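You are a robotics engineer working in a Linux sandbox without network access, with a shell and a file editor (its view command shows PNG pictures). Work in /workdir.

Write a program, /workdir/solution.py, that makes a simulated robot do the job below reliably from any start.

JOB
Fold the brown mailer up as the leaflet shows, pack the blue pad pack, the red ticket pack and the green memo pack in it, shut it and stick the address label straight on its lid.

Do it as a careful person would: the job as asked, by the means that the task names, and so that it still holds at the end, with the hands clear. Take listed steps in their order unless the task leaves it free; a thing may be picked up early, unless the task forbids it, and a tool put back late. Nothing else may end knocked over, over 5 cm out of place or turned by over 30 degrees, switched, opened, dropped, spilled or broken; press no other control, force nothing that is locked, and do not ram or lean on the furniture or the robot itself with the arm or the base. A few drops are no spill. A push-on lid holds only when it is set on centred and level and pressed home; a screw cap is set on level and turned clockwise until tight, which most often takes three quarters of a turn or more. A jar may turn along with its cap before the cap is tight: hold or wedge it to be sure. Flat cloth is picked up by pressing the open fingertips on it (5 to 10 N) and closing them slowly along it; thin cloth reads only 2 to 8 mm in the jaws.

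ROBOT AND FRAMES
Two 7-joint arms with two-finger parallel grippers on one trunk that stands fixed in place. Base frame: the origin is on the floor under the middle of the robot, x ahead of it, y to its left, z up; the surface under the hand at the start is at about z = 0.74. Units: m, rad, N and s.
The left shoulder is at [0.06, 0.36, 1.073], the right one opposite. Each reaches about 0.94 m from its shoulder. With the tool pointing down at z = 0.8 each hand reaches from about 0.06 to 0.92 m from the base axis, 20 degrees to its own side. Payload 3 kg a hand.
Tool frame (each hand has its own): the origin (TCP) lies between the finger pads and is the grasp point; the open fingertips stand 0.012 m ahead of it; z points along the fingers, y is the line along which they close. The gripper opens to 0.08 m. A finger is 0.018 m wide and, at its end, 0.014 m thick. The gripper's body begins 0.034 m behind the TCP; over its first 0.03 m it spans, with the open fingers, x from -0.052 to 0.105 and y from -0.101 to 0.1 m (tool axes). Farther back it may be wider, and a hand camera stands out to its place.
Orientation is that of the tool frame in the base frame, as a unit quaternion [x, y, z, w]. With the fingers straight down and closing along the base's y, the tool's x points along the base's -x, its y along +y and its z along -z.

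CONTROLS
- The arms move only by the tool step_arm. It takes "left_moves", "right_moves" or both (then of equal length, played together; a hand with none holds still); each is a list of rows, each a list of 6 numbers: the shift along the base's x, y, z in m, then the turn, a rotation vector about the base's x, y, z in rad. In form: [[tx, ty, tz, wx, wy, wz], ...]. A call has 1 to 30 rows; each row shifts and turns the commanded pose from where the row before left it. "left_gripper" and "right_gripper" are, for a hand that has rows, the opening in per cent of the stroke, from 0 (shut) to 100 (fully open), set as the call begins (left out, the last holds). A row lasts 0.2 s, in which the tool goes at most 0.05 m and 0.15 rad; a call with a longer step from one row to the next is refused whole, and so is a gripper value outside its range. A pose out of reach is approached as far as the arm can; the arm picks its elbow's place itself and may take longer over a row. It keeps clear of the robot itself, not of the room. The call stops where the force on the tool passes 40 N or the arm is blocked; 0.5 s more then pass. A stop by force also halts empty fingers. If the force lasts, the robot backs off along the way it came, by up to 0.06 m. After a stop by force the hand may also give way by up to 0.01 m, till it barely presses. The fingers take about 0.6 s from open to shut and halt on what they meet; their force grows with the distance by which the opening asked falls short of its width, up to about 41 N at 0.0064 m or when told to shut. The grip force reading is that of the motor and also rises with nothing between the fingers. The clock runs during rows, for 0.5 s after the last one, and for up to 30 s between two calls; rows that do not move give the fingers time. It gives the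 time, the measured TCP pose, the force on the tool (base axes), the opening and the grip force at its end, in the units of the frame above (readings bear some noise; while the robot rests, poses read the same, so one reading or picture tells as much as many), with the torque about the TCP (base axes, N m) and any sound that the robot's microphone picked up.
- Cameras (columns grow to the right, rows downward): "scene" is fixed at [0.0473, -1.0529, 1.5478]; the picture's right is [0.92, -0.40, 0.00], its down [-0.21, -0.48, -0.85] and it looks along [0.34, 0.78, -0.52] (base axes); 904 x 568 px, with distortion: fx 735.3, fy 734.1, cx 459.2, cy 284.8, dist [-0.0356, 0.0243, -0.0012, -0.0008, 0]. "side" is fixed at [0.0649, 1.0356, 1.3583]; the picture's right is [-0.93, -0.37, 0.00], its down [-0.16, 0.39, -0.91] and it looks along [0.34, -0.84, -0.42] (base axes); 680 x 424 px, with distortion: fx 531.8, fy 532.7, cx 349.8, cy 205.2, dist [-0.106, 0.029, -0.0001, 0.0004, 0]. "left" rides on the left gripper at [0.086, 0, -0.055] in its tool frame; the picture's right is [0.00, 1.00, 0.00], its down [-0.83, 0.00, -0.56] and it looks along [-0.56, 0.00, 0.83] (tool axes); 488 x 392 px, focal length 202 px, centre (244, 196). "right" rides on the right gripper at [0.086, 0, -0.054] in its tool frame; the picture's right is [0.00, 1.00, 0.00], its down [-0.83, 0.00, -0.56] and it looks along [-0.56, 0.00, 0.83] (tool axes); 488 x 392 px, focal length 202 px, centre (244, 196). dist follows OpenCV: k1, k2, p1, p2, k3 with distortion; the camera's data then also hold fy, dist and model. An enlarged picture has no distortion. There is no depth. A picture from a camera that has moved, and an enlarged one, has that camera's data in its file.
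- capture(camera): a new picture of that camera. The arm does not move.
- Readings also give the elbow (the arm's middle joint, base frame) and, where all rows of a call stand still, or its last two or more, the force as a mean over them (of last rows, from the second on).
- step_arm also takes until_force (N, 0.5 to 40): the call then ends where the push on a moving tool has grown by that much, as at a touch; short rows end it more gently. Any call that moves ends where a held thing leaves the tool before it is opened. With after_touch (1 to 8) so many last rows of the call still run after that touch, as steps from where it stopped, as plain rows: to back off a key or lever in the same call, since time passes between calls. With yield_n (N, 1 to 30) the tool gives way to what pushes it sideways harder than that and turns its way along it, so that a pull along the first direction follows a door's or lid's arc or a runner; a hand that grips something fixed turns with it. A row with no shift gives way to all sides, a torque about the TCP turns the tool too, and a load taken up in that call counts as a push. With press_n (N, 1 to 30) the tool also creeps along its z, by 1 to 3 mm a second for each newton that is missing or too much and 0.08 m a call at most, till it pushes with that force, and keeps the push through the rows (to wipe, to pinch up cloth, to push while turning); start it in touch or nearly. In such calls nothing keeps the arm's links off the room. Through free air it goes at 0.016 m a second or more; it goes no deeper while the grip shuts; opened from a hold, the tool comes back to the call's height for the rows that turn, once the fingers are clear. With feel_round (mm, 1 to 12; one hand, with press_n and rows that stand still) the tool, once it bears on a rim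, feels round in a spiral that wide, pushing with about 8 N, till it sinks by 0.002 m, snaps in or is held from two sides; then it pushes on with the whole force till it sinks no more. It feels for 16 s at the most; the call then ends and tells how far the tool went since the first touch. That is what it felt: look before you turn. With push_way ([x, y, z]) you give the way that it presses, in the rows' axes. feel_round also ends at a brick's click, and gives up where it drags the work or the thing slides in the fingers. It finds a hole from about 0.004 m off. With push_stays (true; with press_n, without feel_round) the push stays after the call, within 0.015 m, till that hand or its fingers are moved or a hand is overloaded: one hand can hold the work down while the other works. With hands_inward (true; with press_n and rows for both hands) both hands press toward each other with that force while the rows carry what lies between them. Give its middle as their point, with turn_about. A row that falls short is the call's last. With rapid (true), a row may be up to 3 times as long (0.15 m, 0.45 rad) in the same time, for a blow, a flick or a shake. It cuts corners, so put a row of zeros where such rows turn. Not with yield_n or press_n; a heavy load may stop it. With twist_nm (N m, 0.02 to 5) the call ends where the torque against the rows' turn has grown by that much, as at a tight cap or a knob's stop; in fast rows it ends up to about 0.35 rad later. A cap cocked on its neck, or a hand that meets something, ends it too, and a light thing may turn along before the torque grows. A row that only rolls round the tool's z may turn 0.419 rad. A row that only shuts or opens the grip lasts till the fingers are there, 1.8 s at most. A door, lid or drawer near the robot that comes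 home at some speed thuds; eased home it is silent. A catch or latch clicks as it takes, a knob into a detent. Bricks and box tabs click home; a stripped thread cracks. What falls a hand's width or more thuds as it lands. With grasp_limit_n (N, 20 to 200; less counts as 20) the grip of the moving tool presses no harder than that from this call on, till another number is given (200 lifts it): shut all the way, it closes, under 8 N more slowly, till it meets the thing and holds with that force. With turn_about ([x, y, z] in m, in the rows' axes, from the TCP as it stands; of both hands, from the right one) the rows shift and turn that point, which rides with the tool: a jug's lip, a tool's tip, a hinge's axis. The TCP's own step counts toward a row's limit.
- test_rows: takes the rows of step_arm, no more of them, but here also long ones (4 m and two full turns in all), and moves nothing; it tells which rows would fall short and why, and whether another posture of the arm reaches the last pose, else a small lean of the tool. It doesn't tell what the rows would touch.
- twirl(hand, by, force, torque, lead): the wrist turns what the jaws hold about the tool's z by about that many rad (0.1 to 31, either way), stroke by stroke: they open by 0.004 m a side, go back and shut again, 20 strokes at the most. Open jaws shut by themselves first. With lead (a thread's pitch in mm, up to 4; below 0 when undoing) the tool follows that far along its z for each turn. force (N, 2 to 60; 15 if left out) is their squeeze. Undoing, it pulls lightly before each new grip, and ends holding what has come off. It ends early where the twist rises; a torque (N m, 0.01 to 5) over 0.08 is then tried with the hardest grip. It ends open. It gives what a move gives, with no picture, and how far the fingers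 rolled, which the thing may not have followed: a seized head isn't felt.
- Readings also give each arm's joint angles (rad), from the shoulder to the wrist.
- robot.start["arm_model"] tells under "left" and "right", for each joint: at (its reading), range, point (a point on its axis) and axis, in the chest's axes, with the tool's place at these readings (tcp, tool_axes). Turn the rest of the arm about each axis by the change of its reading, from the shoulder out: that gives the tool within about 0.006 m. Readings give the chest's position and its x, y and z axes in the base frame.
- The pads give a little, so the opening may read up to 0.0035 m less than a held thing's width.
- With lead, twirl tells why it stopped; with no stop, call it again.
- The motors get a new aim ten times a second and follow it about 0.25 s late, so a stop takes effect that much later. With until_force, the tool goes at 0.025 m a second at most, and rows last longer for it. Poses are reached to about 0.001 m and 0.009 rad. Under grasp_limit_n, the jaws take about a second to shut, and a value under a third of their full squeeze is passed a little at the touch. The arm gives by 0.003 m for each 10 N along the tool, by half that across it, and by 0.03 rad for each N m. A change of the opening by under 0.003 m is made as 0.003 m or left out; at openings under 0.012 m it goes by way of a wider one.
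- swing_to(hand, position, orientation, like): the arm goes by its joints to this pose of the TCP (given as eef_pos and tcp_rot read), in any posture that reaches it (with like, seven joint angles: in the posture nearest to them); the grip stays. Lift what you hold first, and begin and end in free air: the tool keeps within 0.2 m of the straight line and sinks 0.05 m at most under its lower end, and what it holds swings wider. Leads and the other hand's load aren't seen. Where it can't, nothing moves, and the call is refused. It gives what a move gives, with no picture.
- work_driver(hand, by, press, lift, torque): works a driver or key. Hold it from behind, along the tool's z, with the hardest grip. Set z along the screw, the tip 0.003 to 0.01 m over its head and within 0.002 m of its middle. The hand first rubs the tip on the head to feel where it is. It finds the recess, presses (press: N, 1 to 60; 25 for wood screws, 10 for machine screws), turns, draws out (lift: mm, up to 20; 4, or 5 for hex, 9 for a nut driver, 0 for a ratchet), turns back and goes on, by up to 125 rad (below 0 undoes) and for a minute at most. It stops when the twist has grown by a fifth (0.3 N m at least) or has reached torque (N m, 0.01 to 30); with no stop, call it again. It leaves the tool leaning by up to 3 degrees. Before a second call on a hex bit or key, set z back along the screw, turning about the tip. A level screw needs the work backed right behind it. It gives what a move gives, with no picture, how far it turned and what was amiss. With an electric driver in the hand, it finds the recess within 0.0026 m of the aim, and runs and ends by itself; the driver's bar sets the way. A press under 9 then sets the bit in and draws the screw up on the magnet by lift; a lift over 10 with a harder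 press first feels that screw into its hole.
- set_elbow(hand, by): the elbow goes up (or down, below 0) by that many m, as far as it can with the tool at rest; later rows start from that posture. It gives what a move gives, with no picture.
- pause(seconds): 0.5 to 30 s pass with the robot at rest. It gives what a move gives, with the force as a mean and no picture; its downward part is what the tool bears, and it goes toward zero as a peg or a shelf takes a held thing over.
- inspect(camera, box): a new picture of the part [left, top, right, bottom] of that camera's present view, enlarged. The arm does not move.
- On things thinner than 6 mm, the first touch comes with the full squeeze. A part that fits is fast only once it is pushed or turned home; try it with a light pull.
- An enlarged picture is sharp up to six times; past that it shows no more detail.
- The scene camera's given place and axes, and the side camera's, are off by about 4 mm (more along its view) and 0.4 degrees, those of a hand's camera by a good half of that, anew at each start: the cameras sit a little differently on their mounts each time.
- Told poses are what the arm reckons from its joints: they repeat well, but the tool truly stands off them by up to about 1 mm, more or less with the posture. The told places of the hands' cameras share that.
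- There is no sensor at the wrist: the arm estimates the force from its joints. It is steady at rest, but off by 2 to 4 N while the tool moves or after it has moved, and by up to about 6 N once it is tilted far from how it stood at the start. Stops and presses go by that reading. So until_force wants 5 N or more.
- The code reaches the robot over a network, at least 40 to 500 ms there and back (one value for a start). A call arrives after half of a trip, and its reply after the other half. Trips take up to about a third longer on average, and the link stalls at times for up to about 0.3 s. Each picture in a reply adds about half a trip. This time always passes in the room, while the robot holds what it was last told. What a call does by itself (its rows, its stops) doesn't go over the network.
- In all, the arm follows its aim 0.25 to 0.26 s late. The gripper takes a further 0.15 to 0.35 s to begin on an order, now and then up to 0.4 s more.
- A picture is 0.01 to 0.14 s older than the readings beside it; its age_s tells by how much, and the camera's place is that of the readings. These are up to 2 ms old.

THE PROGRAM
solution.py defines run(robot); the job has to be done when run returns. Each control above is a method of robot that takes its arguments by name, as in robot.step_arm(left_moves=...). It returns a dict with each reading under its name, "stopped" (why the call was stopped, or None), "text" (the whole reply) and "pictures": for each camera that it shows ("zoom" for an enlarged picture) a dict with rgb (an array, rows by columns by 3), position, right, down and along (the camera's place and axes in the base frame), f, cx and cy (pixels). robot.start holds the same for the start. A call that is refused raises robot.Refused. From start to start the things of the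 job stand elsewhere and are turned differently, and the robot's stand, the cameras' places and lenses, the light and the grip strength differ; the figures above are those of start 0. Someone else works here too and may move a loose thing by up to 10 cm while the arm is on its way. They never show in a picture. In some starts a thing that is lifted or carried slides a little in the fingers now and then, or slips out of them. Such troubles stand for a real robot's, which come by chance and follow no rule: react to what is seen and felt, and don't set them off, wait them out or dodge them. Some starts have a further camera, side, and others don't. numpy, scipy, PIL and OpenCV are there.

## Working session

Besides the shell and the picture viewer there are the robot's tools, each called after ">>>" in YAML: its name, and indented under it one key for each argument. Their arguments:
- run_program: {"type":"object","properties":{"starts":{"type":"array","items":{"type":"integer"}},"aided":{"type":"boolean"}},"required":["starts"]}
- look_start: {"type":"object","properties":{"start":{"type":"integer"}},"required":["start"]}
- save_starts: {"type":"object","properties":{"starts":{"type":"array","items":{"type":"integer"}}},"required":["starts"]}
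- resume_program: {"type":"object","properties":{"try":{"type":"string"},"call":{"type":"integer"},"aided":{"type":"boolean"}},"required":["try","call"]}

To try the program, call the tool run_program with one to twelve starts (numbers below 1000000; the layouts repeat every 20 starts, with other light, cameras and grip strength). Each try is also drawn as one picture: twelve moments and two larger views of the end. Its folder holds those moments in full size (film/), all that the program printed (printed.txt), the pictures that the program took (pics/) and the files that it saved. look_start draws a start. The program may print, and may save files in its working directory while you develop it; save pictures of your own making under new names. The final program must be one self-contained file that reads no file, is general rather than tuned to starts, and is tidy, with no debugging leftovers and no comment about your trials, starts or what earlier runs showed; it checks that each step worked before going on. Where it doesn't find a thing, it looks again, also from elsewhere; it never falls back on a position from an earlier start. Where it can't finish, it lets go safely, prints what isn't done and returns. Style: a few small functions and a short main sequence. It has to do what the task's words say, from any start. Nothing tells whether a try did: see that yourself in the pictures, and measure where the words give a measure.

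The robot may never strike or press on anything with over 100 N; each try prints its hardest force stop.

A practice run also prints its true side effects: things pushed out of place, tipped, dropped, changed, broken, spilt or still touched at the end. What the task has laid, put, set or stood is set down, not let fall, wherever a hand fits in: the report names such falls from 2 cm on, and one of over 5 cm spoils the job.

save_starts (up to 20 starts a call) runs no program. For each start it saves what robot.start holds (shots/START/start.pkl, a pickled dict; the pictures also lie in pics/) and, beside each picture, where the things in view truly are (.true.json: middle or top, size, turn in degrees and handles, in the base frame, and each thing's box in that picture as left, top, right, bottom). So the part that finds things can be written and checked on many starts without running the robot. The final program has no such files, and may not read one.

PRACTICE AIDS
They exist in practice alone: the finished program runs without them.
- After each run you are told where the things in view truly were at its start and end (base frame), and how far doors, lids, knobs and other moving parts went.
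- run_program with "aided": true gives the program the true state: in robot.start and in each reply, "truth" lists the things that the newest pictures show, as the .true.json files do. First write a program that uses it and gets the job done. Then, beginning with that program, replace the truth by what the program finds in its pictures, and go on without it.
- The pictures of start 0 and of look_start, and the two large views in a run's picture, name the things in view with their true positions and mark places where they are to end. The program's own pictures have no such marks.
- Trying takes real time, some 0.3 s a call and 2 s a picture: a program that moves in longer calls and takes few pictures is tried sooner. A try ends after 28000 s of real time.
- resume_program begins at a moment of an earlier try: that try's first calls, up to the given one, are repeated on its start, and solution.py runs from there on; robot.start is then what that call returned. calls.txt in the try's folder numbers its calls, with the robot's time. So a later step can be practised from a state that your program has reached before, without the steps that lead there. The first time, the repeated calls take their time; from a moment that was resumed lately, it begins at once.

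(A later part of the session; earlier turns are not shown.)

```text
truly, at the end (base frame, m): brown mailer middle [0.501, 0.006, 0.741], turned -98.0 degrees; blue pad pack middle [0.501, 0.006, 0.751], turned -99.0 degrees; brown mailer inside top [0.505, 0.005, 0.743], turned -98.0 degrees; red ticket pack middle [0.501, 0.007, 0.767], turned 82.0 degrees; green memo pack middle [0.501, 0.007, 0.783], turned -99.0 degrees; address label middle [0.497, -0.013, 0.812], turned -99.0 degrees; label feeder middle [0.579, -0.288, 0.777], turned -109.0 degrees; brown mailer right wall top middle [0.489, -0.074, 0.813], turned to 90.1 degrees (shut 90.0, open 0.0); brown mailer left wall top middle [0.513, 0.085, 0.813], turned to 89.8 degrees (shut 90.0, open 0.0); brown mailer right outer wall middle [0.489, -0.077, 0.777], turned to 89.6 degrees (shut 90.0, open 0.0); brown mailer left front ear middle [0.484, 0.089, 0.776], turned to 89.5 degrees (shut 90.0, open 0.0); brown mailer left outer wall middle [0.513, 0.088, 0.777], turned to 89.6 degrees (shut 90.0, open 0.0); brown mailer right lid wing middle [0.493, -0.065, 0.784], turned to 90.7 degrees (shut 90.0, open 0.0); brown mailer right back ear middle [0.517, -0.077, 0.775], turned to 89.7 degrees (shut 90.0, open 0.0); brown mailer right inner wall middle [0.49, -0.07, 0.778], turned to 89.3 degrees (shut 90.0, open 0.0); brown mailer left lid wing middle [0.514, 0.077, 0.784], turned to 89.3 degrees (shut 90.0, open 0.0)
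truly, parts that move: brown mailer left inner wall turns from 90 (shut) to 0 (open) degrees: -0 at the start, -0 to 108.8 on the way, 89.6 at the end; brown mailer left wall top turns from 90 (shut) to 0 (open) degrees: -0 at the start, -0 to 94.2 on the way, 89.8 at the end; brown mailer left lid wing turns from 90 (shut) to 0 (open) degrees: 0 at the start, -1.5 to 161.2 on the way, 89.3 at the end; brown mailer left back ear turns from 90 (shut) to 0 (open) degrees: 0 at the start, -19.9 to 151.4 on the way, 89.5 at the end; brown mailer left outer wall turns from 90 (shut) to 0 (open) degrees: -0 at the start, -0 to 90.3 on the way, 89.6 at the end; brown mailer right lid wing turns from 90 (shut) to 0 (open) degrees: 0 at the start, -13 to 164.2 on the way, 90.7 at the end; brown mailer tuck flap turns from 90 (shut) to 0 (open) degrees: -0 at the start, -0 to 114.1 on the way, 88.1 at the end; brown mailer lid turns from 90 (shut) to 0 (open) degrees: -0 at the start, -101.9 to 91.5 on the way, 91.5 at the end
done

start 184: the program ran to its end; ended at 1328 s after 577 calls; force stops 0; side effects: none; picture: runs/114_start184/film.png
truly, at the start (base frame, m): brown mailer middle [0.526, 0.002, 0.741], turned -77.0 degrees; blue pad pack middle [0.634, 0.336, 0.748], turned -149.0 degrees; brown mailer inside top [0.529, 0.003, 0.743], turned -77.0 degrees; red ticket pack middle [0.63, 0.238, 0.748], turned 179.0 degrees; green memo pack middle [0.443, 0.35, 0.748], turned -125.0 degrees; address label middle [0.632, -0.226, 0.816], turned -82.0 degrees; label feeder middle [0.685, -0.219, 0.777], turned -82.0 degrees; brown mailer right inner wall middle [0.57, -0.188, 0.741], turned to -0.0 degrees (shut 90.0, open 0.0); brown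 mailer right wall top middle [0.562, -0.151, 0.741], turned to -0.0 degrees (shut 90.0, open 0.0); brown mailer right back ear middle [0.632, -0.078, 0.741], turned to 0.0 degrees (shut 90.0, open 0.0); brown mailer right outer wall middle [0.553, -0.114, 0.741], turned to -0.0 degrees (shut 90.0, open 0.0); brown mailer left inner wall middle [0.481, 0.193, 0.741], turned to -0.0 degrees (shut 90.0, open 0.0); brown mailer right lid wing middle [0.715, -0.054, 0.741], turned to 0.0 degrees (shut 90.0, open 0.0); brown mailer left wall top middle [0.49, 0.156, 0.741], turned to -0.0 degrees (shut 90.0, open 0.0); brown mailer right front ear middle [0.466, -0.117, 0.741], turned to -0.0 degrees (shut 90.0, open 0.0); brown mailer back wall middle [0.61, 0.022, 0.741], turned to -0.0 degrees (shut 90.0, open 0.0)
truly, at the end (base frame, m): brown mailer middle [0.502, 0.001, 0.741], turned -90.0 degrees; blue pad pack middle [0.504, 0.001, 0.751], turned -89.0 degrees; brown mailer inside top [0.506, 0.001, 0.743], turned -90.0 degrees; red ticket pack middle [0.504, 0.002, 0.767], turned -88.0 degrees; green memo pack middle [0.503, 0.005, 0.783], turned -90.0 degrees; address label middle [0.506, -0.018, 0.812], turned -90.0 degrees; brown mailer right wall top middle [0.502, -0.079, 0.813], turned to 88.7 degrees (shut 90.0, open 0.0); brown mailer left wall top middle [0.502, 0.082, 0.813], turned to 89.2 degrees (shut 90.0, open 0.0); brown mailer right outer wall middle [0.502, -0.082, 0.777], turned to 89.6 degrees (shut 90.0, open 0.0); brown mailer right front ear middle [0.473, -0.079, 0.776], turned to 89.5 degrees (shut 90.0, open 0.0); brown mailer left outer wall middle [0.502, 0.085, 0.777], turned to 89.6 degrees (shut 90.0, open 0.0); brown mailer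 right lid wing middle [0.504, -0.069, 0.784], turned to 92.9 degrees (shut 90.0, open 0.0); brown mailer left front ear middle [0.473, 0.082, 0.776], turned to 89.5 degrees (shut 90.0, open 0.0); brown mailer right inner wall middle [0.502, -0.075, 0.778], turned to 90.8 degrees (shut 90.0, open 0.0); brown mailer left lid wing middle [0.505, 0.073, 0.784], turned to 91.2 degrees (shut 90.0, open 0.0); brown mailer left inner wall middle [0.502, 0.078, 0.778], turned to 90.3 degrees (shut 90.0, open 0.0)
truly, parts that move: brown mailer right inner wall turns from 90 (shut) to 0 (open) degrees: -0 at the start, -0 to 119 on the way, 90.8 at the end; brown mailer right wall top turns from 90 (shut) to 0 (open) degrees: -0 at the start, -0.4 to 98.9 on the way, 88.7 at the end; brown mailer right back ear turns from 90 (shut) to 0 (open) degrees: 0 at the start, -16.9 to 167.2 on the way, 89.9 at the end; brown mailer right outer wall turns from 90 (shut) to 0 (open) degrees: -0 at the start, -0 to 90.4 on the way, 89.6 at the end; brown mailer left inner wall turns from 90 (shut) to 0 (open) degrees: -0 at the start, -0 to 119.3 on the way, 90.3 at the end; brown mailer right lid wing turns from 90 (shut) to 0 (open) degrees: 0 at the start, -12.8 to 166.7 on the way, 92.9 at the end; brown mailer left wall top turns from 90 (shut) to 0 (open) degrees: -0 at the start, -0 to 90.5 on the way, 89.2 at the end; brown mailer right front ear turns from 90 (shut) to 0 (open) degrees: -0 at the start, -11.7 to 154.4 on the way, 89.5 at the end
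put the packs in: the green memo pack is not in the fingers
done

start 185: the program ran to its end; ended at 1347 s after 566 calls; force stops 2, the hardest at 40 N; side effects: none; picture: runs/114_start185/film.png
truly, at the start (base frame, m): brown mailer middle [0.409, 0.103, 0.741], turned -94.0 degrees; blue pad pack middle [0.614, 0.412, 0.748], turned -138.0 degrees; brown mailer inside top [0.413, 0.103, 0.743], turned -94.0 degrees; red ticket pack middle [0.605, 0.283, 0.748], turned 180.0 degrees; green memo pack middle [0.392, 0.375, 0.748], turned 18.0 degrees; address label middle [0.559, -0.188, 0.816], turned -75.0 degrees; brown mailer right lid wing middle [0.574, -0.006, 0.741], turned to 0.0 degrees (shut 90.0, open 0.0); brown mailer lid middle [0.581, 0.092, 0.741], turned to -0.0 degrees (shut 90.0, open 0.0); brown mailer right back ear middle [0.487, -0.005, 0.741], turned to 0.0 degrees (shut 90.0, open 0.0); label feeder middle [0.611, -0.174, 0.777], turned -75.0 degrees; brown mailer tuck flap middle [0.662, 0.086, 0.741], turned to -0.0 degrees (shut 90.0, open 0.0); brown mailer back wall middle [0.496, 0.097, 0.741], turned to -0.0 degrees (shut 90.0, open 0.0); mailer leaflet middle [0.851, 0.01, 0.873], turned -106.0 degrees; brown mailer right outer wall middle [0.401, -0.016, 0.741], turned to -0.0 degrees (shut 90.0, open 0.0); brown mailer left lid wing middle [0.587, 0.19, 0.741], turned to 0.0 degrees (shut 90.0, open 0.0); brown mailer right wall top middle [0.398, -0.054, 0.741], turned to -0.0 degrees (shut 90.0, open 0.0)
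truly, at the end (base frame, m): brown mailer middle [0.503, -0.002, 0.741], turned -90.0 degrees; blue pad pack middle [0.503, -0.003, 0.751], turned -90.0 degrees; brown mailer inside top [0.507, -0.002, 0.743], turned -90.0 degrees; red ticket pack middle [0.503, 0.0, 0.767], turned -90.0 degrees; green memo pack middle [0.504, 0.003, 0.783], turned 90.0 degrees; address label middle [0.504, -0.02, 0.812], turned -90.0 degrees; brown mailer right wall top middle [0.503, -0.082, 0.813], turned to 90.3 degrees (shut 90.0, open 0.0); brown mailer left wall top middle [0.503, 0.079, 0.812], turned to 91.4 degrees (shut 90.0, open 0.0); label feeder middle [0.611, -0.174, 0.777], turned -75.0 degrees; brown mailer right outer wall middle [0.503, -0.085, 0.777], turned to 89.6 degrees (shut 90.0, open 0.0); brown mailer left outer wall middle [0.503, 0.082, 0.777], turned to 89.6 degrees (shut 90.0, open 0.0); brown mailer right front ear middle [0.474, -0.082, 0.776], turned to 89.7 degrees (shut 90.0, open 0.0); brown mailer right lid wing middle [0.505, -0.074, 0.784], turned to 89.5 degrees (shut 90.0, open 0.0); brown mailer left front ear middle [0.474, 0.079, 0.776], turned to 89.5 degrees (shut 90.0, open 0.0); brown mailer right inner wall middle [0.503, -0.078, 0.778], turned to 89.1 degrees (shut 90.0, open 0.0); brown mailer left lid wing middle [0.506, 0.07, 0.784], turned to 90.6 degrees (shut 90.0, open 0.0)
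truly, parts that move: brown mailer right lid wing turns from 90 (shut) to 0 (open) degrees: 0 at the start, -12.6 to 161.3 on the way, 89.5 at the end; brown mailer lid turns from 90 (shut) to 0 (open) degrees: -0 at the start, -102.3 to 91.5 on the way, 91.5 at the end; brown mailer right back ear turns from 90 (shut) to 0 (open) degrees: 0 at the start, -22.1 to 166 on the way, 90 at the end; brown mailer tuck flap turns from 90 (shut) to 0 (open) degrees: -0 at the start, -0 to 114.1 on the way, 88.1 at the end; brown mailer back wall turns from 90 (shut) to 0 (open) degrees: -0 at the start, -0 to 145.9 on the way, 91.1 at the end; brown mailer right outer wall turns from 90 (shut) to 0 (open) degrees: -0 at the start, -0 to 90.4 on the way, 89.6 at the end; brown mailer left lid wing turns from 90 (shut) to 0 (open) degrees: 0 at the start, -5.2 to 162.6 on the way, 90.6 at the end; brown mailer right wall top turns from 90 (shut) to 0 (open) degrees: -0 at the start, -0.5 to 98.9 on the way, 90.3 at the end
done

start 186: the program ran to its end; ended at 1304 s after 549 calls; force stops 2, the hardest at 40 N; side effects: none; picture: runs/114_start186/film.png
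truly, at the start (base frame, m): brown mailer middle [0.402, 0.108, 0.741], turned -102.0 degrees; blue pad pack middle [0.686, 0.349, 0.748], turned 79.0 degrees; brown mailer inside top [0.406, 0.107, 0.743], turned -102.0 degrees; red ticket pack middle [0.565, 0.309, 0.748], turned 161.0 degrees; green memo pack middle [0.566, 0.422, 0.748], turned 48.0 degrees; address label middle [0.599, -0.173, 0.816], turned -67.0 degrees; label feeder middle [0.648, -0.152, 0.777], turned -67.0 degrees; brown mailer right lid wing middle [0.549, -0.024, 0.741], turned to 0.0 degrees (shut 90.0, open 0.0); brown mailer tuck flap middle [0.651, 0.055, 0.741], turned to -0.0 degrees (shut 90.0, open 0.0); brown mailer lid middle [0.571, 0.072, 0.741], turned to -0.0 degrees (shut 90.0, open 0.0); brown mailer left inner wall middle [0.443, 0.3, 0.741], turned to -0.0 degrees (shut 90.0, open 0.0); mailer leaflet middle [0.861, 0.077, 0.873], turned -85.0 degrees; brown mailer left wall top middle [0.435, 0.262, 0.741], turned to -0.0 degrees (shut 90.0, open 0.0); brown mailer right back ear middle [0.464, -0.01, 0.741], turned to 0.0 degrees (shut 90.0, open 0.0); brown mailer back wall middle [0.487, 0.09, 0.741], turned to -0.0 degrees (shut 90.0, open 0.0); brown mailer left outer wall middle [0.427, 0.224, 0.741], turned to -0.0 degrees (shut 90.0, open 0.0)
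truly, at the end (base frame, m): brown mailer middle [0.504, 0.003, 0.741], turned -91.0 degrees; blue pad pack middle [0.504, 0.002, 0.751], turned 89.0 degrees; brown mailer inside top [0.508, 0.003, 0.743], turned -91.0 degrees; red ticket pack middle [0.504, 0.004, 0.767], turned -90.0 degrees; green memo pack middle [0.504, 0.004, 0.783], turned 89.0 degrees; address label middle [0.507, -0.019, 0.812], turned -93.0 degrees; brown mailer right wall top middle [0.502, -0.077, 0.812], turned to 90.7 degrees (shut 90.0, open 0.0); brown mailer left wall top middle [0.505, 0.083, 0.813], turned to 90.2 degrees (shut 90.0, open 0.0); brown mailer right outer wall middle [0.502, -0.081, 0.777], turned to 89.6 degrees (shut 90.0, open 0.0); brown mailer left outer wall middle [0.505, 0.086, 0.777], turned to 89.6 degrees (shut 90.0, open 0.0); brown mailer right front ear middle [0.473, -0.077, 0.776], turned to 89.6 degrees (shut 90.0, open 0.0); brown mailer left front ear middle [0.476, 0.083, 0.776], turned to 89.5 degrees (shut 90.0, open 0.0); brown mailer right lid wing middle [0.505, -0.069, 0.784], turned to 91.6 degrees (shut 90.0, open 0.0); brown mailer left lid wing middle [0.507, 0.075, 0.784], turned to 89.2 degrees (shut 90.0, open 0.0); brown mailer right inner wall middle [0.502, -0.074, 0.778], turned to 88.7 degrees (shut 90.0, open 0.0); brown mailer left inner wall middle [0.505, 0.079, 0.778], turned to 89.3 degrees (shut 90.0, open 0.0)
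truly, parts that move: brown mailer right lid wing turns from 90 (shut) to 0 (open) degrees: 0 at the start, -12.2 to 164.5 on the way, 91.6 at the end; brown mailer tuck flap turns from 90 (shut) to 0 (open) degrees: -0 at the start, -0 to 114.5 on the way, 88.1 at the end; brown mailer lid turns from 90 (shut) to 0 (open) degrees: -0 at the start, -101.2 to 91.5 on the way, 91.5 at the end; brown mailer left inner wall turns from 90 (shut) to 0 (open) degrees: -0 at the start, -0 to 111.2 on the way, 89.3 at the end; brown mailer left wall top turns from 90 (shut) to 0 (open) degrees: -0 at the start, -0 to 90.2 on the way, 90.2 at the end; brown mailer right back ear turns from 90 (shut) to 0 (open) degrees: 0 at the start, -18 to 166 on the way, 90 at the end; brown mailer back wall turns from 90 (shut) to 0 (open) degrees: -0 at the start, -0 to 144.3 on the way, 91.1 at the end; brown mailer left outer wall turns from 90 (shut) to 0 (open) degrees: -0 at the start, -0 to 90.3 on the way, 89.6 at the end
done

start 187: the program ran to its end; ended at 1252 s after 564 calls; force stops 0; side effects: none; picture: runs/114_start187/film.png
truly, at the start (base frame, m): brown mailer middle [0.492, -0.128, 0.741], turned -91.0 degrees; blue pad pack middle [0.752, 0.134, 0.748], turned 48.0 degrees; brown mailer inside top [0.496, -0.128, 0.743], turned -91.0 degrees; red ticket pack middle [0.393, 0.155, 0.748], turned 97.0 degrees; green memo pack middle [0.542, 0.174, 0.748], turned 7.0 degrees; address label middle [0.59, -0.323, 0.816], turned -101.0 degrees; label feeder middle [0.642, -0.333, 0.777], turned -101.0 degrees; brown mailer right inner wall middle [0.489, -0.324, 0.741], turned to -0.0 degrees (shut 90.0, open 0.0); brown mailer right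 wall top middle [0.489, -0.286, 0.741], turned to -0.0 degrees (shut 90.0, open 0.0); brown mailer right back ear middle [0.576, -0.232, 0.741], turned to 0.0 degrees (shut 90.0, open 0.0); brown mailer right outer wall middle [0.49, -0.247, 0.741], turned to -0.0 degrees (shut 90.0, open 0.0); brown mailer right lid wing middle [0.662, -0.229, 0.741], turned to 0.0 degrees (shut 90.0, open 0.0); brown mailer right front ear middle [0.405, -0.23, 0.741], turned to -0.0 degrees (shut 90.0, open 0.0); brown mailer back wall middle [0.579, -0.129, 0.741], turned to -0.0 degrees (shut 90.0, open 0.0); brown mailer lid middle [0.664, -0.131, 0.741], turned to -0.0 degrees (shut 90.0, open 0.0); brown mailer front wall middle [0.405, -0.127, 0.741], turned to 0.0 degrees (shut 90.0, open 0.0)
truly, at the end (base frame, m): brown mailer middle [0.5, 0.006, 0.741], turned -91.0 degrees; blue pad pack middle [0.501, 0.004, 0.751], turned 89.0 degrees; brown mailer inside top [0.504, 0.006, 0.743], turned -91.0 degrees; red ticket pack middle [0.501, 0.006, 0.767], turned -91.0 degrees; green memo pack middle [0.501, 0.007, 0.783], turned 89.0 degrees; address label middle [0.502, -0.014, 0.812], turned -91.0 degrees; brown mailer right wall top middle [0.498, -0.074, 0.813], turned to 89.7 degrees (shut 90.0, open 0.0); brown mailer left wall top middle [0.502, 0.086, 0.813], turned to 90.1 degrees (shut 90.0, open 0.0); label feeder middle [0.642, -0.332, 0.777], turned -101.0 degrees; brown mailer right outer wall middle [0.498, -0.077, 0.777], turned to 89.6 degrees (shut 90.0, open 0.0); brown mailer left outer wall middle [0.502, 0.09, 0.777], turned to 89.6 degrees (shut 90.0, open 0.0); brown mailer left front ear middle [0.472, 0.087, 0.776], turned to 89.5 degrees (shut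 90.0, open 0.0); brown mailer right front ear middle [0.469, -0.073, 0.776], turned to 89.6 degrees (shut 90.0, open 0.0); brown mailer left lid wing middle [0.504, 0.078, 0.784], turned to 90.6 degrees (shut 90.0, open 0.0); brown mailer right lid wing middle [0.501, -0.065, 0.784], turned to 92.7 degrees (shut 90.0, open 0.0); brown mailer right inner wall middle [0.498, -0.07, 0.778], turned to 89.7 degrees (shut 90.0, open 0.0)
truly, parts that move: brown mailer right inner wall turns from 90 (shut) to 0 (open) degrees: -0 at the start, -0 to 119.3 on the way, 89.7 at the end; brown mailer right wall top turns from 90 (shut) to 0 (open) degrees: -0 at the start, -0.4 to 98.8 on the way, 89.7 at the end; brown mailer right back ear turns from 90 (shut) to 0 (open) degrees: 0 at the start, -19.5 to 166.8 on the way, 90 at the end; brown mailer right outer wall turns from 90 (shut) to 0 (open) degrees: -0 at the start, -0 to 90.4 on the way, 89.6 at the end; brown mailer right lid wing turns from 90 (shut) to 0 (open) degrees: 0 at the start, -13 to 168 on the way, 92.7 at the end; brown mailer right front ear turns from 90 (shut) to 0 (open) degrees: -0 at the start, -14 to 153.8 on the way, 89.6 at the end; brown mailer back wall turns from 90 (shut) to 0 (open) degrees: -0 at the start, -0 to 144.9 on the way, 91.1 at the end; brown mailer lid turns from 90 (shut) to 0 (open) degrees: -0 at the start, -102.1 to 91.5 on the way, 91.5 at the end
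done

start 189: the program ran to its end; ended at 1301 s after 557 calls; force stops 1, the hardest at 40 N; side effects: none; picture: runs/114_start189/film.png
truly, at the start (base frame, m): brown mailer middle [0.481, 0.087, 0.741], turned -123.0 degrees; blue pad pack middle [0.679, 0.351, 0.748], turned 148.0 degrees; brown mailer inside top [0.484, 0.085, 0.743], turned -123.0 degrees; red ticket pack middle [0.697, 0.238, 0.748], turned 9.0 degrees; green memo pack middle [0.413, 0.321, 0.748], turned 123.0 degrees; address label middle [0.647, -0.211, 0.816], turned -119.0 degrees; label feeder middle [0.694, -0.237, 0.777], turned -119.0 degrees; brown mailer tuck flap middle [0.694, -0.051, 0.741], turned to -0.0 degrees (shut 90.0, open 0.0); brown mailer right lid wing middle [0.572, -0.088, 0.741], turned to 0.0 degrees (shut 90.0, open 0.0); brown mailer lid middle [0.626, -0.006, 0.741], turned to -0.0 degrees (shut 90.0, open 0.0); brown mailer right back ear middle [0.497, -0.045, 0.741], turned to 0.0 degrees (shut 90.0, open 0.0); brown mailer left lid wing middle [0.678, 0.076, 0.741], turned to 0.0 degrees (shut 90.0, open 0.0); brown mailer back wall middle [0.554, 0.04, 0.741], turned to -0.0 degrees (shut 90.0, open 0.0); brown mailer left back ear middle [0.609, 0.127, 0.741], turned to 0.0 degrees (shut 90.0, open 0.0); brown mailer left front ear middle [0.465, 0.22, 0.741], turned to -0.0 degrees (shut 90.0, open 0.0); brown mailer right outer wall middle [0.416, -0.013, 0.741], turned to -0.0 degrees (shut 90.0, open 0.0)
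truly, at the end (base frame, m): brown mailer middle [0.502, 0.004, 0.741], turned -90.0 degrees; blue pad pack middle [0.503, 0.004, 0.751], turned -89.0 degrees; brown mailer inside top [0.506, 0.004, 0.743], turned -90.0 degrees; red ticket pack middle [0.502, 0.006, 0.767], turned 89.0 degrees; green memo pack middle [0.503, 0.008, 0.783], turned -90.0 degrees; address label middle [0.506, -0.015, 0.812], turned -91.0 degrees; brown mailer right wall top middle [0.502, -0.076, 0.813], turned to 90.4 degrees (shut 90.0, open 0.0); brown mailer left wall top middle [0.503, 0.084, 0.813], turned to 89.5 degrees (shut 90.0, open 0.0); brown mailer right outer wall middle [0.502, -0.079, 0.777], turned to 89.6 degrees (shut 90.0, open 0.0); brown mailer right front ear middle [0.473, -0.076, 0.776], turned to 89.5 degrees (shut 90.0, open 0.0); brown mailer left outer wall middle [0.503, 0.088, 0.777], turned to 89.6 degrees (shut 90.0, open 0.0); brown mailer left front ear middle [0.474, 0.084, 0.776], turned to 89.5 degrees (shut 90.0, open 0.0); brown mailer right lid wing middle [0.504, -0.067, 0.784], turned to 91.8 degrees (shut 90.0, open 0.0); brown mailer right inner wall middle [0.502, -0.072, 0.778], turned to 89.0 degrees (shut 90.0, open 0.0); brown mailer left lid wing middle [0.505, 0.076, 0.784], turned to 89.2 degrees (shut 90.0, open 0.0); brown mailer left inner wall middle [0.503, 0.08, 0.778], turned to 89.9 degrees (shut 90.0, open 0.0)
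truly, parts that move: brown mailer tuck flap turns from 90 (shut) to 0 (open) degrees: -0 at the start, -0 to 113.8 on the way, 88.1 at the end; brown mailer right lid wing turns from 90 (shut) to 0 (open) degrees: 0 at the start, -12.5 to 165.5 on the way, 91.8 at the end; brown mailer lid turns from 90 (shut) to 0 (open) degrees: -0 at the start, -102.4 to 91.5 on the way, 91.5 at the end; brown mailer right back ear turns from 90 (shut) to 0 (open) degrees: 0 at the start, -20.1 to 165.4 on the way, 89.5 at the end; brown mailer left lid wing turns from 90 (shut) to 0 (open) degrees: 0 at the start, -0.2 to 160.2 on the way, 89.2 at the end; brown mailer back wall turns from 90 (shut) to 0 (open) degrees: -0 at the start, -0 to 145.1 on the way, 91.1 at the end; brown mailer left back ear turns from 90 (shut) to 0 (open) degrees: 0 at the start, -20.1 to 150.3 on the way, 89.5 at the end; brown mailer left front ear turns from 90 (shut) to 0 (open) degrees: -0 at the start, -9.4 to 155.9 on the way, 89.5 at the end
done

start 190: the program ran to its end; ended at 1571 s after 619 calls; force stops 0; side effects: none; picture: runs/114_start190/film.png
truly, at the start (base frame, m): brown mailer middle [0.527, -0.008, 0.741], turned -105.0 degrees; blue pad pack middle [0.729, 0.252, 0.748], turned 151.0 degrees; brown mailer inside top [0.531, -0.009, 0.743], turned -105.0 degrees; red ticket pack middle [0.733, 0.136, 0.748], turned 30.0 degrees; green memo pack middle [0.49, 0.24, 0.748], turned 83.0 degrees; address label middle [0.643, -0.294, 0.816], turned -89.0 degrees; brown mailer right back ear middle [0.583, -0.13, 0.741], turned to 0.0 degrees (shut 90.0, open 0.0); brown mailer left inner wall middle [0.577, 0.181, 0.741], turned to -0.0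 degrees (shut 90.0, open 0.0); brown mailer right lid wing middle [0.667, -0.147, 0.741], turned to 0.0 degrees (shut 90.0, open 0.0); brown mailer right outer wall middle [0.496, -0.123, 0.741], turned to -0.0 degrees (shut 90.0, open 0.0); brown mailer right wall top middle [0.486, -0.161, 0.741], turned to -0.0 degrees (shut 90.0, open 0.0); label feeder middle [0.696, -0.293, 0.777], turned -89.0 degrees; brown mailer right inner wall middle [0.477, -0.198, 0.741], turned to -0.0 degrees (shut 90.0, open 0.0); brown mailer left wall top middle [0.567, 0.144, 0.741], turned to -0.0 degrees (shut 90.0, open 0.0); brown mailer back wall middle [0.611, -0.031, 0.741], turned to -0.0 degrees (shut 90.0, open 0.0); brown mailer lid middle [0.693, -0.053, 0.741], turned to -0.0 degrees (shut 90.0, open 0.0)
truly, at the end (base frame, m): brown mailer middle [0.556, -0.016, 0.741], turned -107.0 degrees; blue pad pack middle [0.549, -0.02, 0.751], turned -105.0 degrees; brown mailer inside top [0.56, -0.017, 0.743], turned -107.0 degrees; red ticket pack middle [0.548, -0.018, 0.767], turned 73.0 degrees; green memo pack middle [0.547, -0.017, 0.783], turned 73.0 degrees; address label middle [0.643, -0.294, 0.816], turned -89.0 degrees; brown mailer right lid wing middle [0.531, -0.083, 0.824], turned to 91.4 degrees (shut 90.0, open 0.0); brown mailer right wall top middle [0.532, -0.092, 0.813], turned to 84.1 degrees (shut 90.0, open 0.0); brown mailer left lid wing middle [0.574, 0.055, 0.824], turned to 88.5 degrees (shut 90.0, open 0.0); brown mailer tuck flap middle [0.502, 0.001, 0.87], turned to 52.1 degrees (shut 90.0, open 0.0); brown mailer left wall top middle [0.58, 0.061, 0.813], turned to 88.1 degrees (shut 90.0, open 0.0); brown mailer left front ear middle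 [0.553, 0.069, 0.775], turned to 89.5 degrees (shut 90.0, open 0.0); brown mailer right outer wall middle [0.531, -0.095, 0.777], turned to 89.7 degrees (shut 90.0, open 0.0); brown mailer right inner wall middle [0.533, -0.089, 0.779], turned to 95.3 degrees (shut 90.0, open 0.0); brown mailer right back ear middle [0.559, -0.1, 0.775], turned to 90.0 degrees (shut 90.0, open 0.0); label feeder middle [0.696, -0.293, 0.777], turned -89.0 degrees
truly, parts that move: brown mailer right back ear turns from 90 (shut) to 0 (open) degrees: 0 at the start, -26.4 to 165.1 on the way, 90 at the end; brown mailer left inner wall turns from 90 (shut) to 0 (open) degrees: -0 at the start, -0 to 110.6 on the way, 91.2 at the end; brown mailer right lid wing turns from 90 (shut) to 0 (open) degrees: 0 at the start, -11.8 to 164.1 on the way, 91.4 at the end; brown mailer right outer wall turns from 90 (shut) to 0 (open) degrees: -0 at the start, -0 to 90.4 on the way, 89.7 at the end; brown mailer right wall top turns from 90 (shut) to 0 (open) degrees: -0 at the start, -0.4 to 98.8 on the way, 84.1 at the end; brown mailer right inner wall turns from 90 (shut) to 0 (open) degrees: -0 at the start, -0 to 119.4 on the way, 95.3 at the end; brown mailer left wall top turns from 90 (shut) to 0 (open) degrees: -0 at the start, -0 to 98.2 on the way, 88.1 at the end; brown mailer back wall turns from 90 (shut) to 0 (open) degrees: -0 at the start, -0 to 147.4 on the way, 90.9 at the end
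shut the lid: the fold "lid" stands at 29 degrees
shut the lid: the fold "lid" stands at 47 degrees
shut the lid: the fold "lid" stands at 46 degrees
shut the lid: the fold "lid" stands at 45 degrees
shut the lid: the fold "lid" stands at 48 degrees
shut the lid: the fold "lid" stands at 51 degrees
shut the lid: the fold "lid" stands at 49 degrees
shut the lid: the fold "lid" stands at 48 degrees
not done: shut the lid; press the side walls home; lay the label on the lid; press the label down

start 193: the program ran to its end; ended at 1382 s after 562 calls; force stops 0; side effects: none; picture: runs/114_start193/film.png
truly, at the start (base frame, m): brown mailer middle [0.482, -0.123, 0.741], turned -90.0 degrees; blue pad pack middle [0.568, 0.219, 0.748], turned 45.0 degrees; brown mailer inside top [0.486, -0.123, 0.743], turned -90.0 degrees; red ticket pack middle [0.665, 0.099, 0.748], turned -166.0 degrees; green memo pack middle [0.38, 0.184, 0.748], turned 84.0 degrees; address label middle [0.566, -0.334, 0.816], turned -83.0 degrees; label feeder middle [0.619, -0.328, 0.777], turned -83.0 degrees; brown mailer right back ear middle [0.567, -0.226, 0.741], turned to 0.0 degrees (shut 90.0, open 0.0); brown mailer right lid wing middle [0.653, -0.222, 0.741], turned to 0.0 degrees (shut 90.0, open 0.0); brown mailer right outer wall middle [0.482, -0.242, 0.741], turned to -0.0 degrees (shut 90.0, open 0.0); brown mailer back wall middle [0.569, -0.123, 0.741], turned to -0.0 degrees (shut 90.0, open 0.0); brown mailer right wall top middle [0.481, -0.281, 0.741], turned to -0.0 degrees (shut 90.0, open 0.0); brown mailer left inner wall middle [0.483, 0.073, 0.741], turned to -0.0 degrees (shut 90.0, open 0.0); brown mailer lid middle [0.655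, -0.124, 0.741], turned to -0.0 degrees (shut 90.0, open 0.0); brown mailer right inner wall middle [0.481, -0.319, 0.741], turned to -0.0 degrees (shut 90.0, open 0.0); brown mailer left wall top middle [0.483, 0.035, 0.741], turned to -0.0 degrees (shut 90.0, open 0.0)
truly, at the end (base frame, m): brown mailer middle [0.503, 0.006, 0.741], turned -90.0 degrees; blue pad pack middle [0.503, 0.007, 0.751], turned 92.0 degrees; brown mailer inside top [0.507, 0.006, 0.743], turned -90.0 degrees; red ticket pack middle [0.503, 0.008, 0.767], turned -90.0 degrees; green memo pack middle [0.501, 0.008, 0.783], turned 90.0 degrees; address label middle [0.507, -0.013, 0.812], turned -90.0 degrees; label feeder middle [0.619, -0.328, 0.777], turned -84.0 degrees; brown mailer right wall top middle [0.503, -0.074, 0.813], turned to 89.3 degrees (shut 90.0, open 0.0); brown mailer left wall top middle [0.502, 0.086, 0.812], turned to 90.4 degrees (shut 90.0, open 0.0); brown mailer right outer wall middle [0.503, -0.078, 0.777], turned to 89.6 degrees (shut 90.0, open 0.0); brown mailer right front ear middle [0.474, -0.074, 0.776], turned to 89.7 degrees (shut 90.0, open 0.0); brown mailer left outer wall middle [0.502, 0.089, 0.777], turned to 89.6 degrees (shut 90.0, open 0.0); brown mailer left front ear middle [0.473, 0.086, 0.776], turned to 89.5 degrees (shut 90.0, open 0.0); brown mailer right inner wall middle [0.503, -0.07, 0.778], turned to 90.1 degrees (shut 90.0, open 0.0); brown mailer left lid wing middle [0.505, 0.077, 0.784], turned to 91.5 degrees (shut 90.0, open 0.0); brown mailer left inner wall middle [0.502, 0.082, 0.778], turned to 89.0 degrees (shut 90.0, open 0.0)
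truly, parts that move: brown mailer right back ear turns from 90 (shut) to 0 (open) degrees: 0 at the start, -20.3 to 164.7 on the way, 90 at the end; brown mailer right lid wing turns from 90 (shut) to 0 (open) degrees: 0 at the start, -11.9 to 161.8 on the way, 90.3 at the end; brown mailer right outer wall turns from 90 (shut) to 0 (open) degrees: -0 at the start, -0 to 90.4 on the way, 89.6 at the end; brown mailer back wall turns from 90 (shut) to 0 (open) degrees: -0 at the start, -0 to 145.2 on the way, 91 at the end; brown mailer right wall top turns from 90 (shut) to 0 (open) degrees: -0 at the start, -0.5 to 99.3 on the way, 89.3 at the end; brown mailer left inner wall turns from 90 (shut) to 0 (open) degrees: -0 at the start, -0 to 109.9 on the way, 89 at the end; brown mailer lid turns from 90 (shut) to 0 (open) degrees: -0 at the start, -102.8 to 91.5 on the way, 91.5 at the end; brown mailer right inner wall turns from 90 (shut) to 0 (open) degrees: -0 at the start, -0 to 119.2 on the way, 90.1 at the end
done

start 200: the program ran to its end; ended at 1390 s after 575 calls; force stops 0; side effects: none; picture: runs/114_start200/film.png
truly, at the start (base frame, m): brown mailer middle [0.364, -0.102, 0.741], turned -110.0 degrees; blue pad pack middle [0.436, 0.201, 0.748], turned 97.0 degrees; brown mailer inside top [0.367, -0.104, 0.743], turned -110.0 degrees; red ticket pack middle [0.604, 0.192, 0.748], turned 84.0 degrees; green memo pack middle [0.326, 0.205, 0.748], turned 75.0 degrees; address label middle [0.532, -0.34, 0.816], turned -80.0 degrees; brown mailer lid middle [0.526, -0.161, 0.741], turned to -0.0 degrees (shut 90.0, open 0.0); label feeder middle [0.584, -0.33, 0.777], turned -80.0 degrees; brown mailer tuck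 flap middle [0.603, -0.188, 0.741], turned to -0.0 degrees (shut 90.0, open 0.0); brown mailer right lid wing middle [0.492, -0.253, 0.741], turned to 0.0 degrees (shut 90.0, open 0.0); brown mailer back wall middle [0.446, -0.132, 0.741], turned to -0.0 degrees (shut 90.0, open 0.0); brown mailer left lid wing middle [0.558, -0.068, 0.741], turned to 0.0 degrees (shut 90.0, open 0.0); brown mailer right back ear middle [0.409, -0.228, 0.741], turned to 0.0 degrees (shut 90.0, open 0.0); brown mailer left back ear middle [0.479, -0.035, 0.741], turned to 0.0 degrees (shut 90.0, open 0.0); brown mailer right outer wall middle [0.323, -0.214, 0.741], turned to -0.0 degrees (shut 90.0, open 0.0); brown mailer right wall top middle [0.31, -0.251, 0.741], turned to -0.0 degrees (shut 90.0, open 0.0)
truly, at the end (base frame, m): brown mailer middle [0.5, -0.007, 0.741], turned -92.0 degrees; blue pad pack middle [0.499, -0.007, 0.751], turned -92.0 degrees; brown mailer inside top [0.504, -0.007, 0.743], turned -92.0 degrees; red ticket pack middle [0.501, -0.004, 0.767], turned 89.0 degrees; green memo pack middle [0.502, -0.003, 0.783], turned 89.0 degrees; address label middle [0.503, -0.028, 0.812], turned -92.0 degrees; label feeder middle [0.584, -0.33, 0.777], turned -80.0 degrees; brown mailer right wall top middle [0.498, -0.087, 0.813], turned to 88.5 degrees (shut 90.0, open 0.0); brown mailer left wall top middle [0.502, 0.074, 0.813], turned to 90.4 degrees (shut 90.0, open 0.0); brown mailer right outer wall middle [0.498, -0.09, 0.777], turned to 89.6 degrees (shut 90.0, open 0.0); brown mailer left outer wall middle [0.502, 0.077, 0.777], turned to 89.6 degrees (shut 90.0, open 0.0); brown mailer right front ear middle [0.469, -0.086, 0.776], turned to 89.7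 degrees (shut 90.0, open 0.0); brown mailer right lid wing middle [0.5, -0.079, 0.784], turned to 90.2 degrees (shut 90.0, open 0.0); brown mailer left front ear middle [0.473, 0.074, 0.776], turned to 89.5 degrees (shut 90.0, open 0.0); brown mailer right inner wall middle [0.498, -0.083, 0.778], turned to 90.9 degrees (shut 90.0, open 0.0); brown mailer left lid wing middle [0.504, 0.066, 0.784], turned to 89.2 degrees (shut 90.0, open 0.0)
truly, parts that move: brown mailer lid turns from 90 (shut) to 0 (open) degrees: -0 at the start, -101 to 91.5 on the way, 91.5 at the end; brown mailer tuck flap turns from 90 (shut) to 0 (open) degrees: -0 at the start, -0 to 114 on the way, 88.1 at the end; brown mailer right lid wing turns from 90 (shut) to 0 (open) degrees: 0 at the start, -12.9 to 162.2 on the way, 90.2 at the end; brown mailer back wall turns from 90 (shut) to 0 (open) degrees: -0 at the start, -0 to 145.7 on the way, 91.1 at the end; brown mailer left lid wing turns from 90 (shut) to 0 (open) degrees: 0 at the start, -0.7 to 159.5 on the way, 89.2 at the end; brown mailer right back ear turns from 90 (shut) to 0 (open) degrees: 0 at the start, -21.5 to 166.8 on the way, 90 at the end; brown mailer left back ear turns from 90 (shut) to 0 (open) degrees: 0 at the start, -21.5 to 152.5 on the way, 89.5 at the end; brown mailer right outer wall turns from 90 (shut) to 0 (open) degrees: -0 at the start, -0 to 90.4 on the way, 89.6 at the end
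make room: the blue pad pack has been moved
done

start 208: the program ran to its end; ended at 1290 s after 586 calls; force stops 1, the hardest at 40 N; side effects: none; picture: runs/114_start208/film.png
truly, at the start (base frame, m): brown mailer middle [0.367, -0.053, 0.741], turned -106.0 degrees; blue pad pack middle [0.519, 0.225, 0.748], turned -174.0 degrees; brown mailer inside top [0.371, -0.055, 0.743], turned -106.0 degrees; red ticket pack middle [0.56, 0.128, 0.748], turned -166.0 degrees; green memo pack middle [0.378, 0.264, 0.748], turned 37.0 degrees; address label middle [0.484, -0.309, 0.816], turned -92.0 degrees; brown mailer tuck flap middle [0.612, -0.124, 0.741], turned to -0.0 degrees (shut 90.0, open 0.0); mailer leaflet middle [0.828, -0.098, 0.873], turned -83.0 degrees; label feeder middle [0.537, -0.311, 0.777], turned -92.0 degrees; brown mailer lid middle [0.533, -0.101, 0.741], turned to -0.0 degrees (shut 90.0, open 0.0); brown mailer right lid wing middle [0.505, -0.195, 0.741], turned to 0.0 degrees (shut 90.0, open 0.0); brown mailer left lid wing middle [0.56, -0.007, 0.741], turned to 0.0 degrees (shut 90.0, open 0.0); brown mailer back wall middle [0.451, -0.078, 0.741], turned to -0.0 degrees (shut 90.0, open 0.0); brown mailer right back ear middle [0.421, -0.176, 0.741], turned to 0.0 degrees (shut 90.0, open 0.0); brown mailer left inner wall middle [0.422, 0.135, 0.741], turned to -0.0 degrees (shut 90.0, open 0.0); brown mailer left back ear middle [0.478, 0.022, 0.741], turned to 0.0 degrees (shut 90.0, open 0.0)
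truly, at the end (base frame, m): brown mailer middle [0.502, -0.001, 0.741], turned -100.0 degrees; blue pad pack middle [0.502, -0.004, 0.751], turned -100.0 degrees; brown mailer inside top [0.506, -0.001, 0.743], turned -100.0 degrees; red ticket pack middle [0.502, -0.003, 0.767], turned -100.0 degrees; green memo pack middle [0.504, 0.001, 0.783], turned 80.0 degrees; address label middle [0.499, -0.02, 0.812], turned -101.0 degrees; label feeder middle [0.537, -0.311, 0.777], turned -92.0 degrees; brown mailer right wall top middle [0.488, -0.079, 0.812], turned to 90.6 degrees (shut 90.0, open 0.0); brown mailer left wall top middle [0.516, 0.078, 0.813], turned to 89.9 degrees (shut 90.0, open 0.0); brown mailer left front ear middle [0.488, 0.083, 0.776], turned to 89.5 degrees (shut 90.0, open 0.0); brown mailer right outer wall middle [0.488, -0.083, 0.777], turned to 89.6 degrees (shut 90.0, open 0.0); brown mailer right lid wing middle [0.492, -0.072, 0.784], turned to 89.2 degrees (shut 90.0, open 0.0); brown mailer left outer wall middle [0.517, 0.082, 0.777], turned to 89.6 degrees (shut 90.0, open 0.0); brown mailer right back ear middle [0.516, -0.084, 0.775], turned to 90.0 degrees (shut 90.0, open 0.0); brown mailer right inner wall middle [0.489, -0.076, 0.778], turned to 88.8 degrees (shut 90.0, open 0.0); brown mailer left lid wing middle [0.517, 0.07, 0.784], turned to 89.9 degrees (shut 90.0, open 0.0)
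truly, parts that move: brown mailer tuck flap turns from 90 (shut) to 0 (open) degrees: -0 at the start, -0 to 114.6 on the way, 88.1 at the end; brown mailer lid turns from 90 (shut) to 0 (open) degrees: -0 at the start, -100.4 to 91.5 on the way, 91.5 at the end; brown mailer right lid wing turns from 90 (shut) to 0 (open) degrees: 0 at the start, -12.3 to 160.9 on the way, 89.2 at the end; brown mailer left lid wing turns from 90 (shut) to 0 (open) degrees: 0 at the start, -1.4 to 162.1 on the way, 89.9 at the end; brown mailer back wall turns from 90 (shut) to 0 (open) degrees: -0 at the start, -0 to 144.5 on the way, 91.1 at the end; brown mailer right back ear turns from 90 (shut) to 0 (open) degrees: 0 at the start, -18.3 to 167.6 on the way, 90 at the end; brown mailer left inner wall turns from 90 (shut) to 0 (open) degrees: -0 at the start, -0 to 109.4 on the way, 89.5 at the end; brown mailer left back ear turns from 90 (shut) to 0 (open) degrees: 0 at the start, -18.3 to 152.4 on the way, 89.5 at the end
done
```

```bash
cd /workdir && ls && ls runs | tail -15 && wc -l src/*.py && ls runs/114_start181 runs/114_start190
```

```text
dev
job.py
log.txt
mk.sh
pics
runs
shots
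simf.sh
solution.py
src
start0
113_start179
113_start180
113_start188
114_start181
114_start182
114_start183
114_start184
114_start185
114_start186
114_start187
114_start189
114_start190
114_start193
114_start200
114_start208
  475 src/a.py
  301 src/b.py
  759 src/c.py
  376 src/d.py
 1911 total
runs/114_start181:
calls.txt
film
film.png
pics
printed.txt
solution.py

runs/114_start190:
calls.txt
film
film.png
pics
printed.txt
solution.py
```

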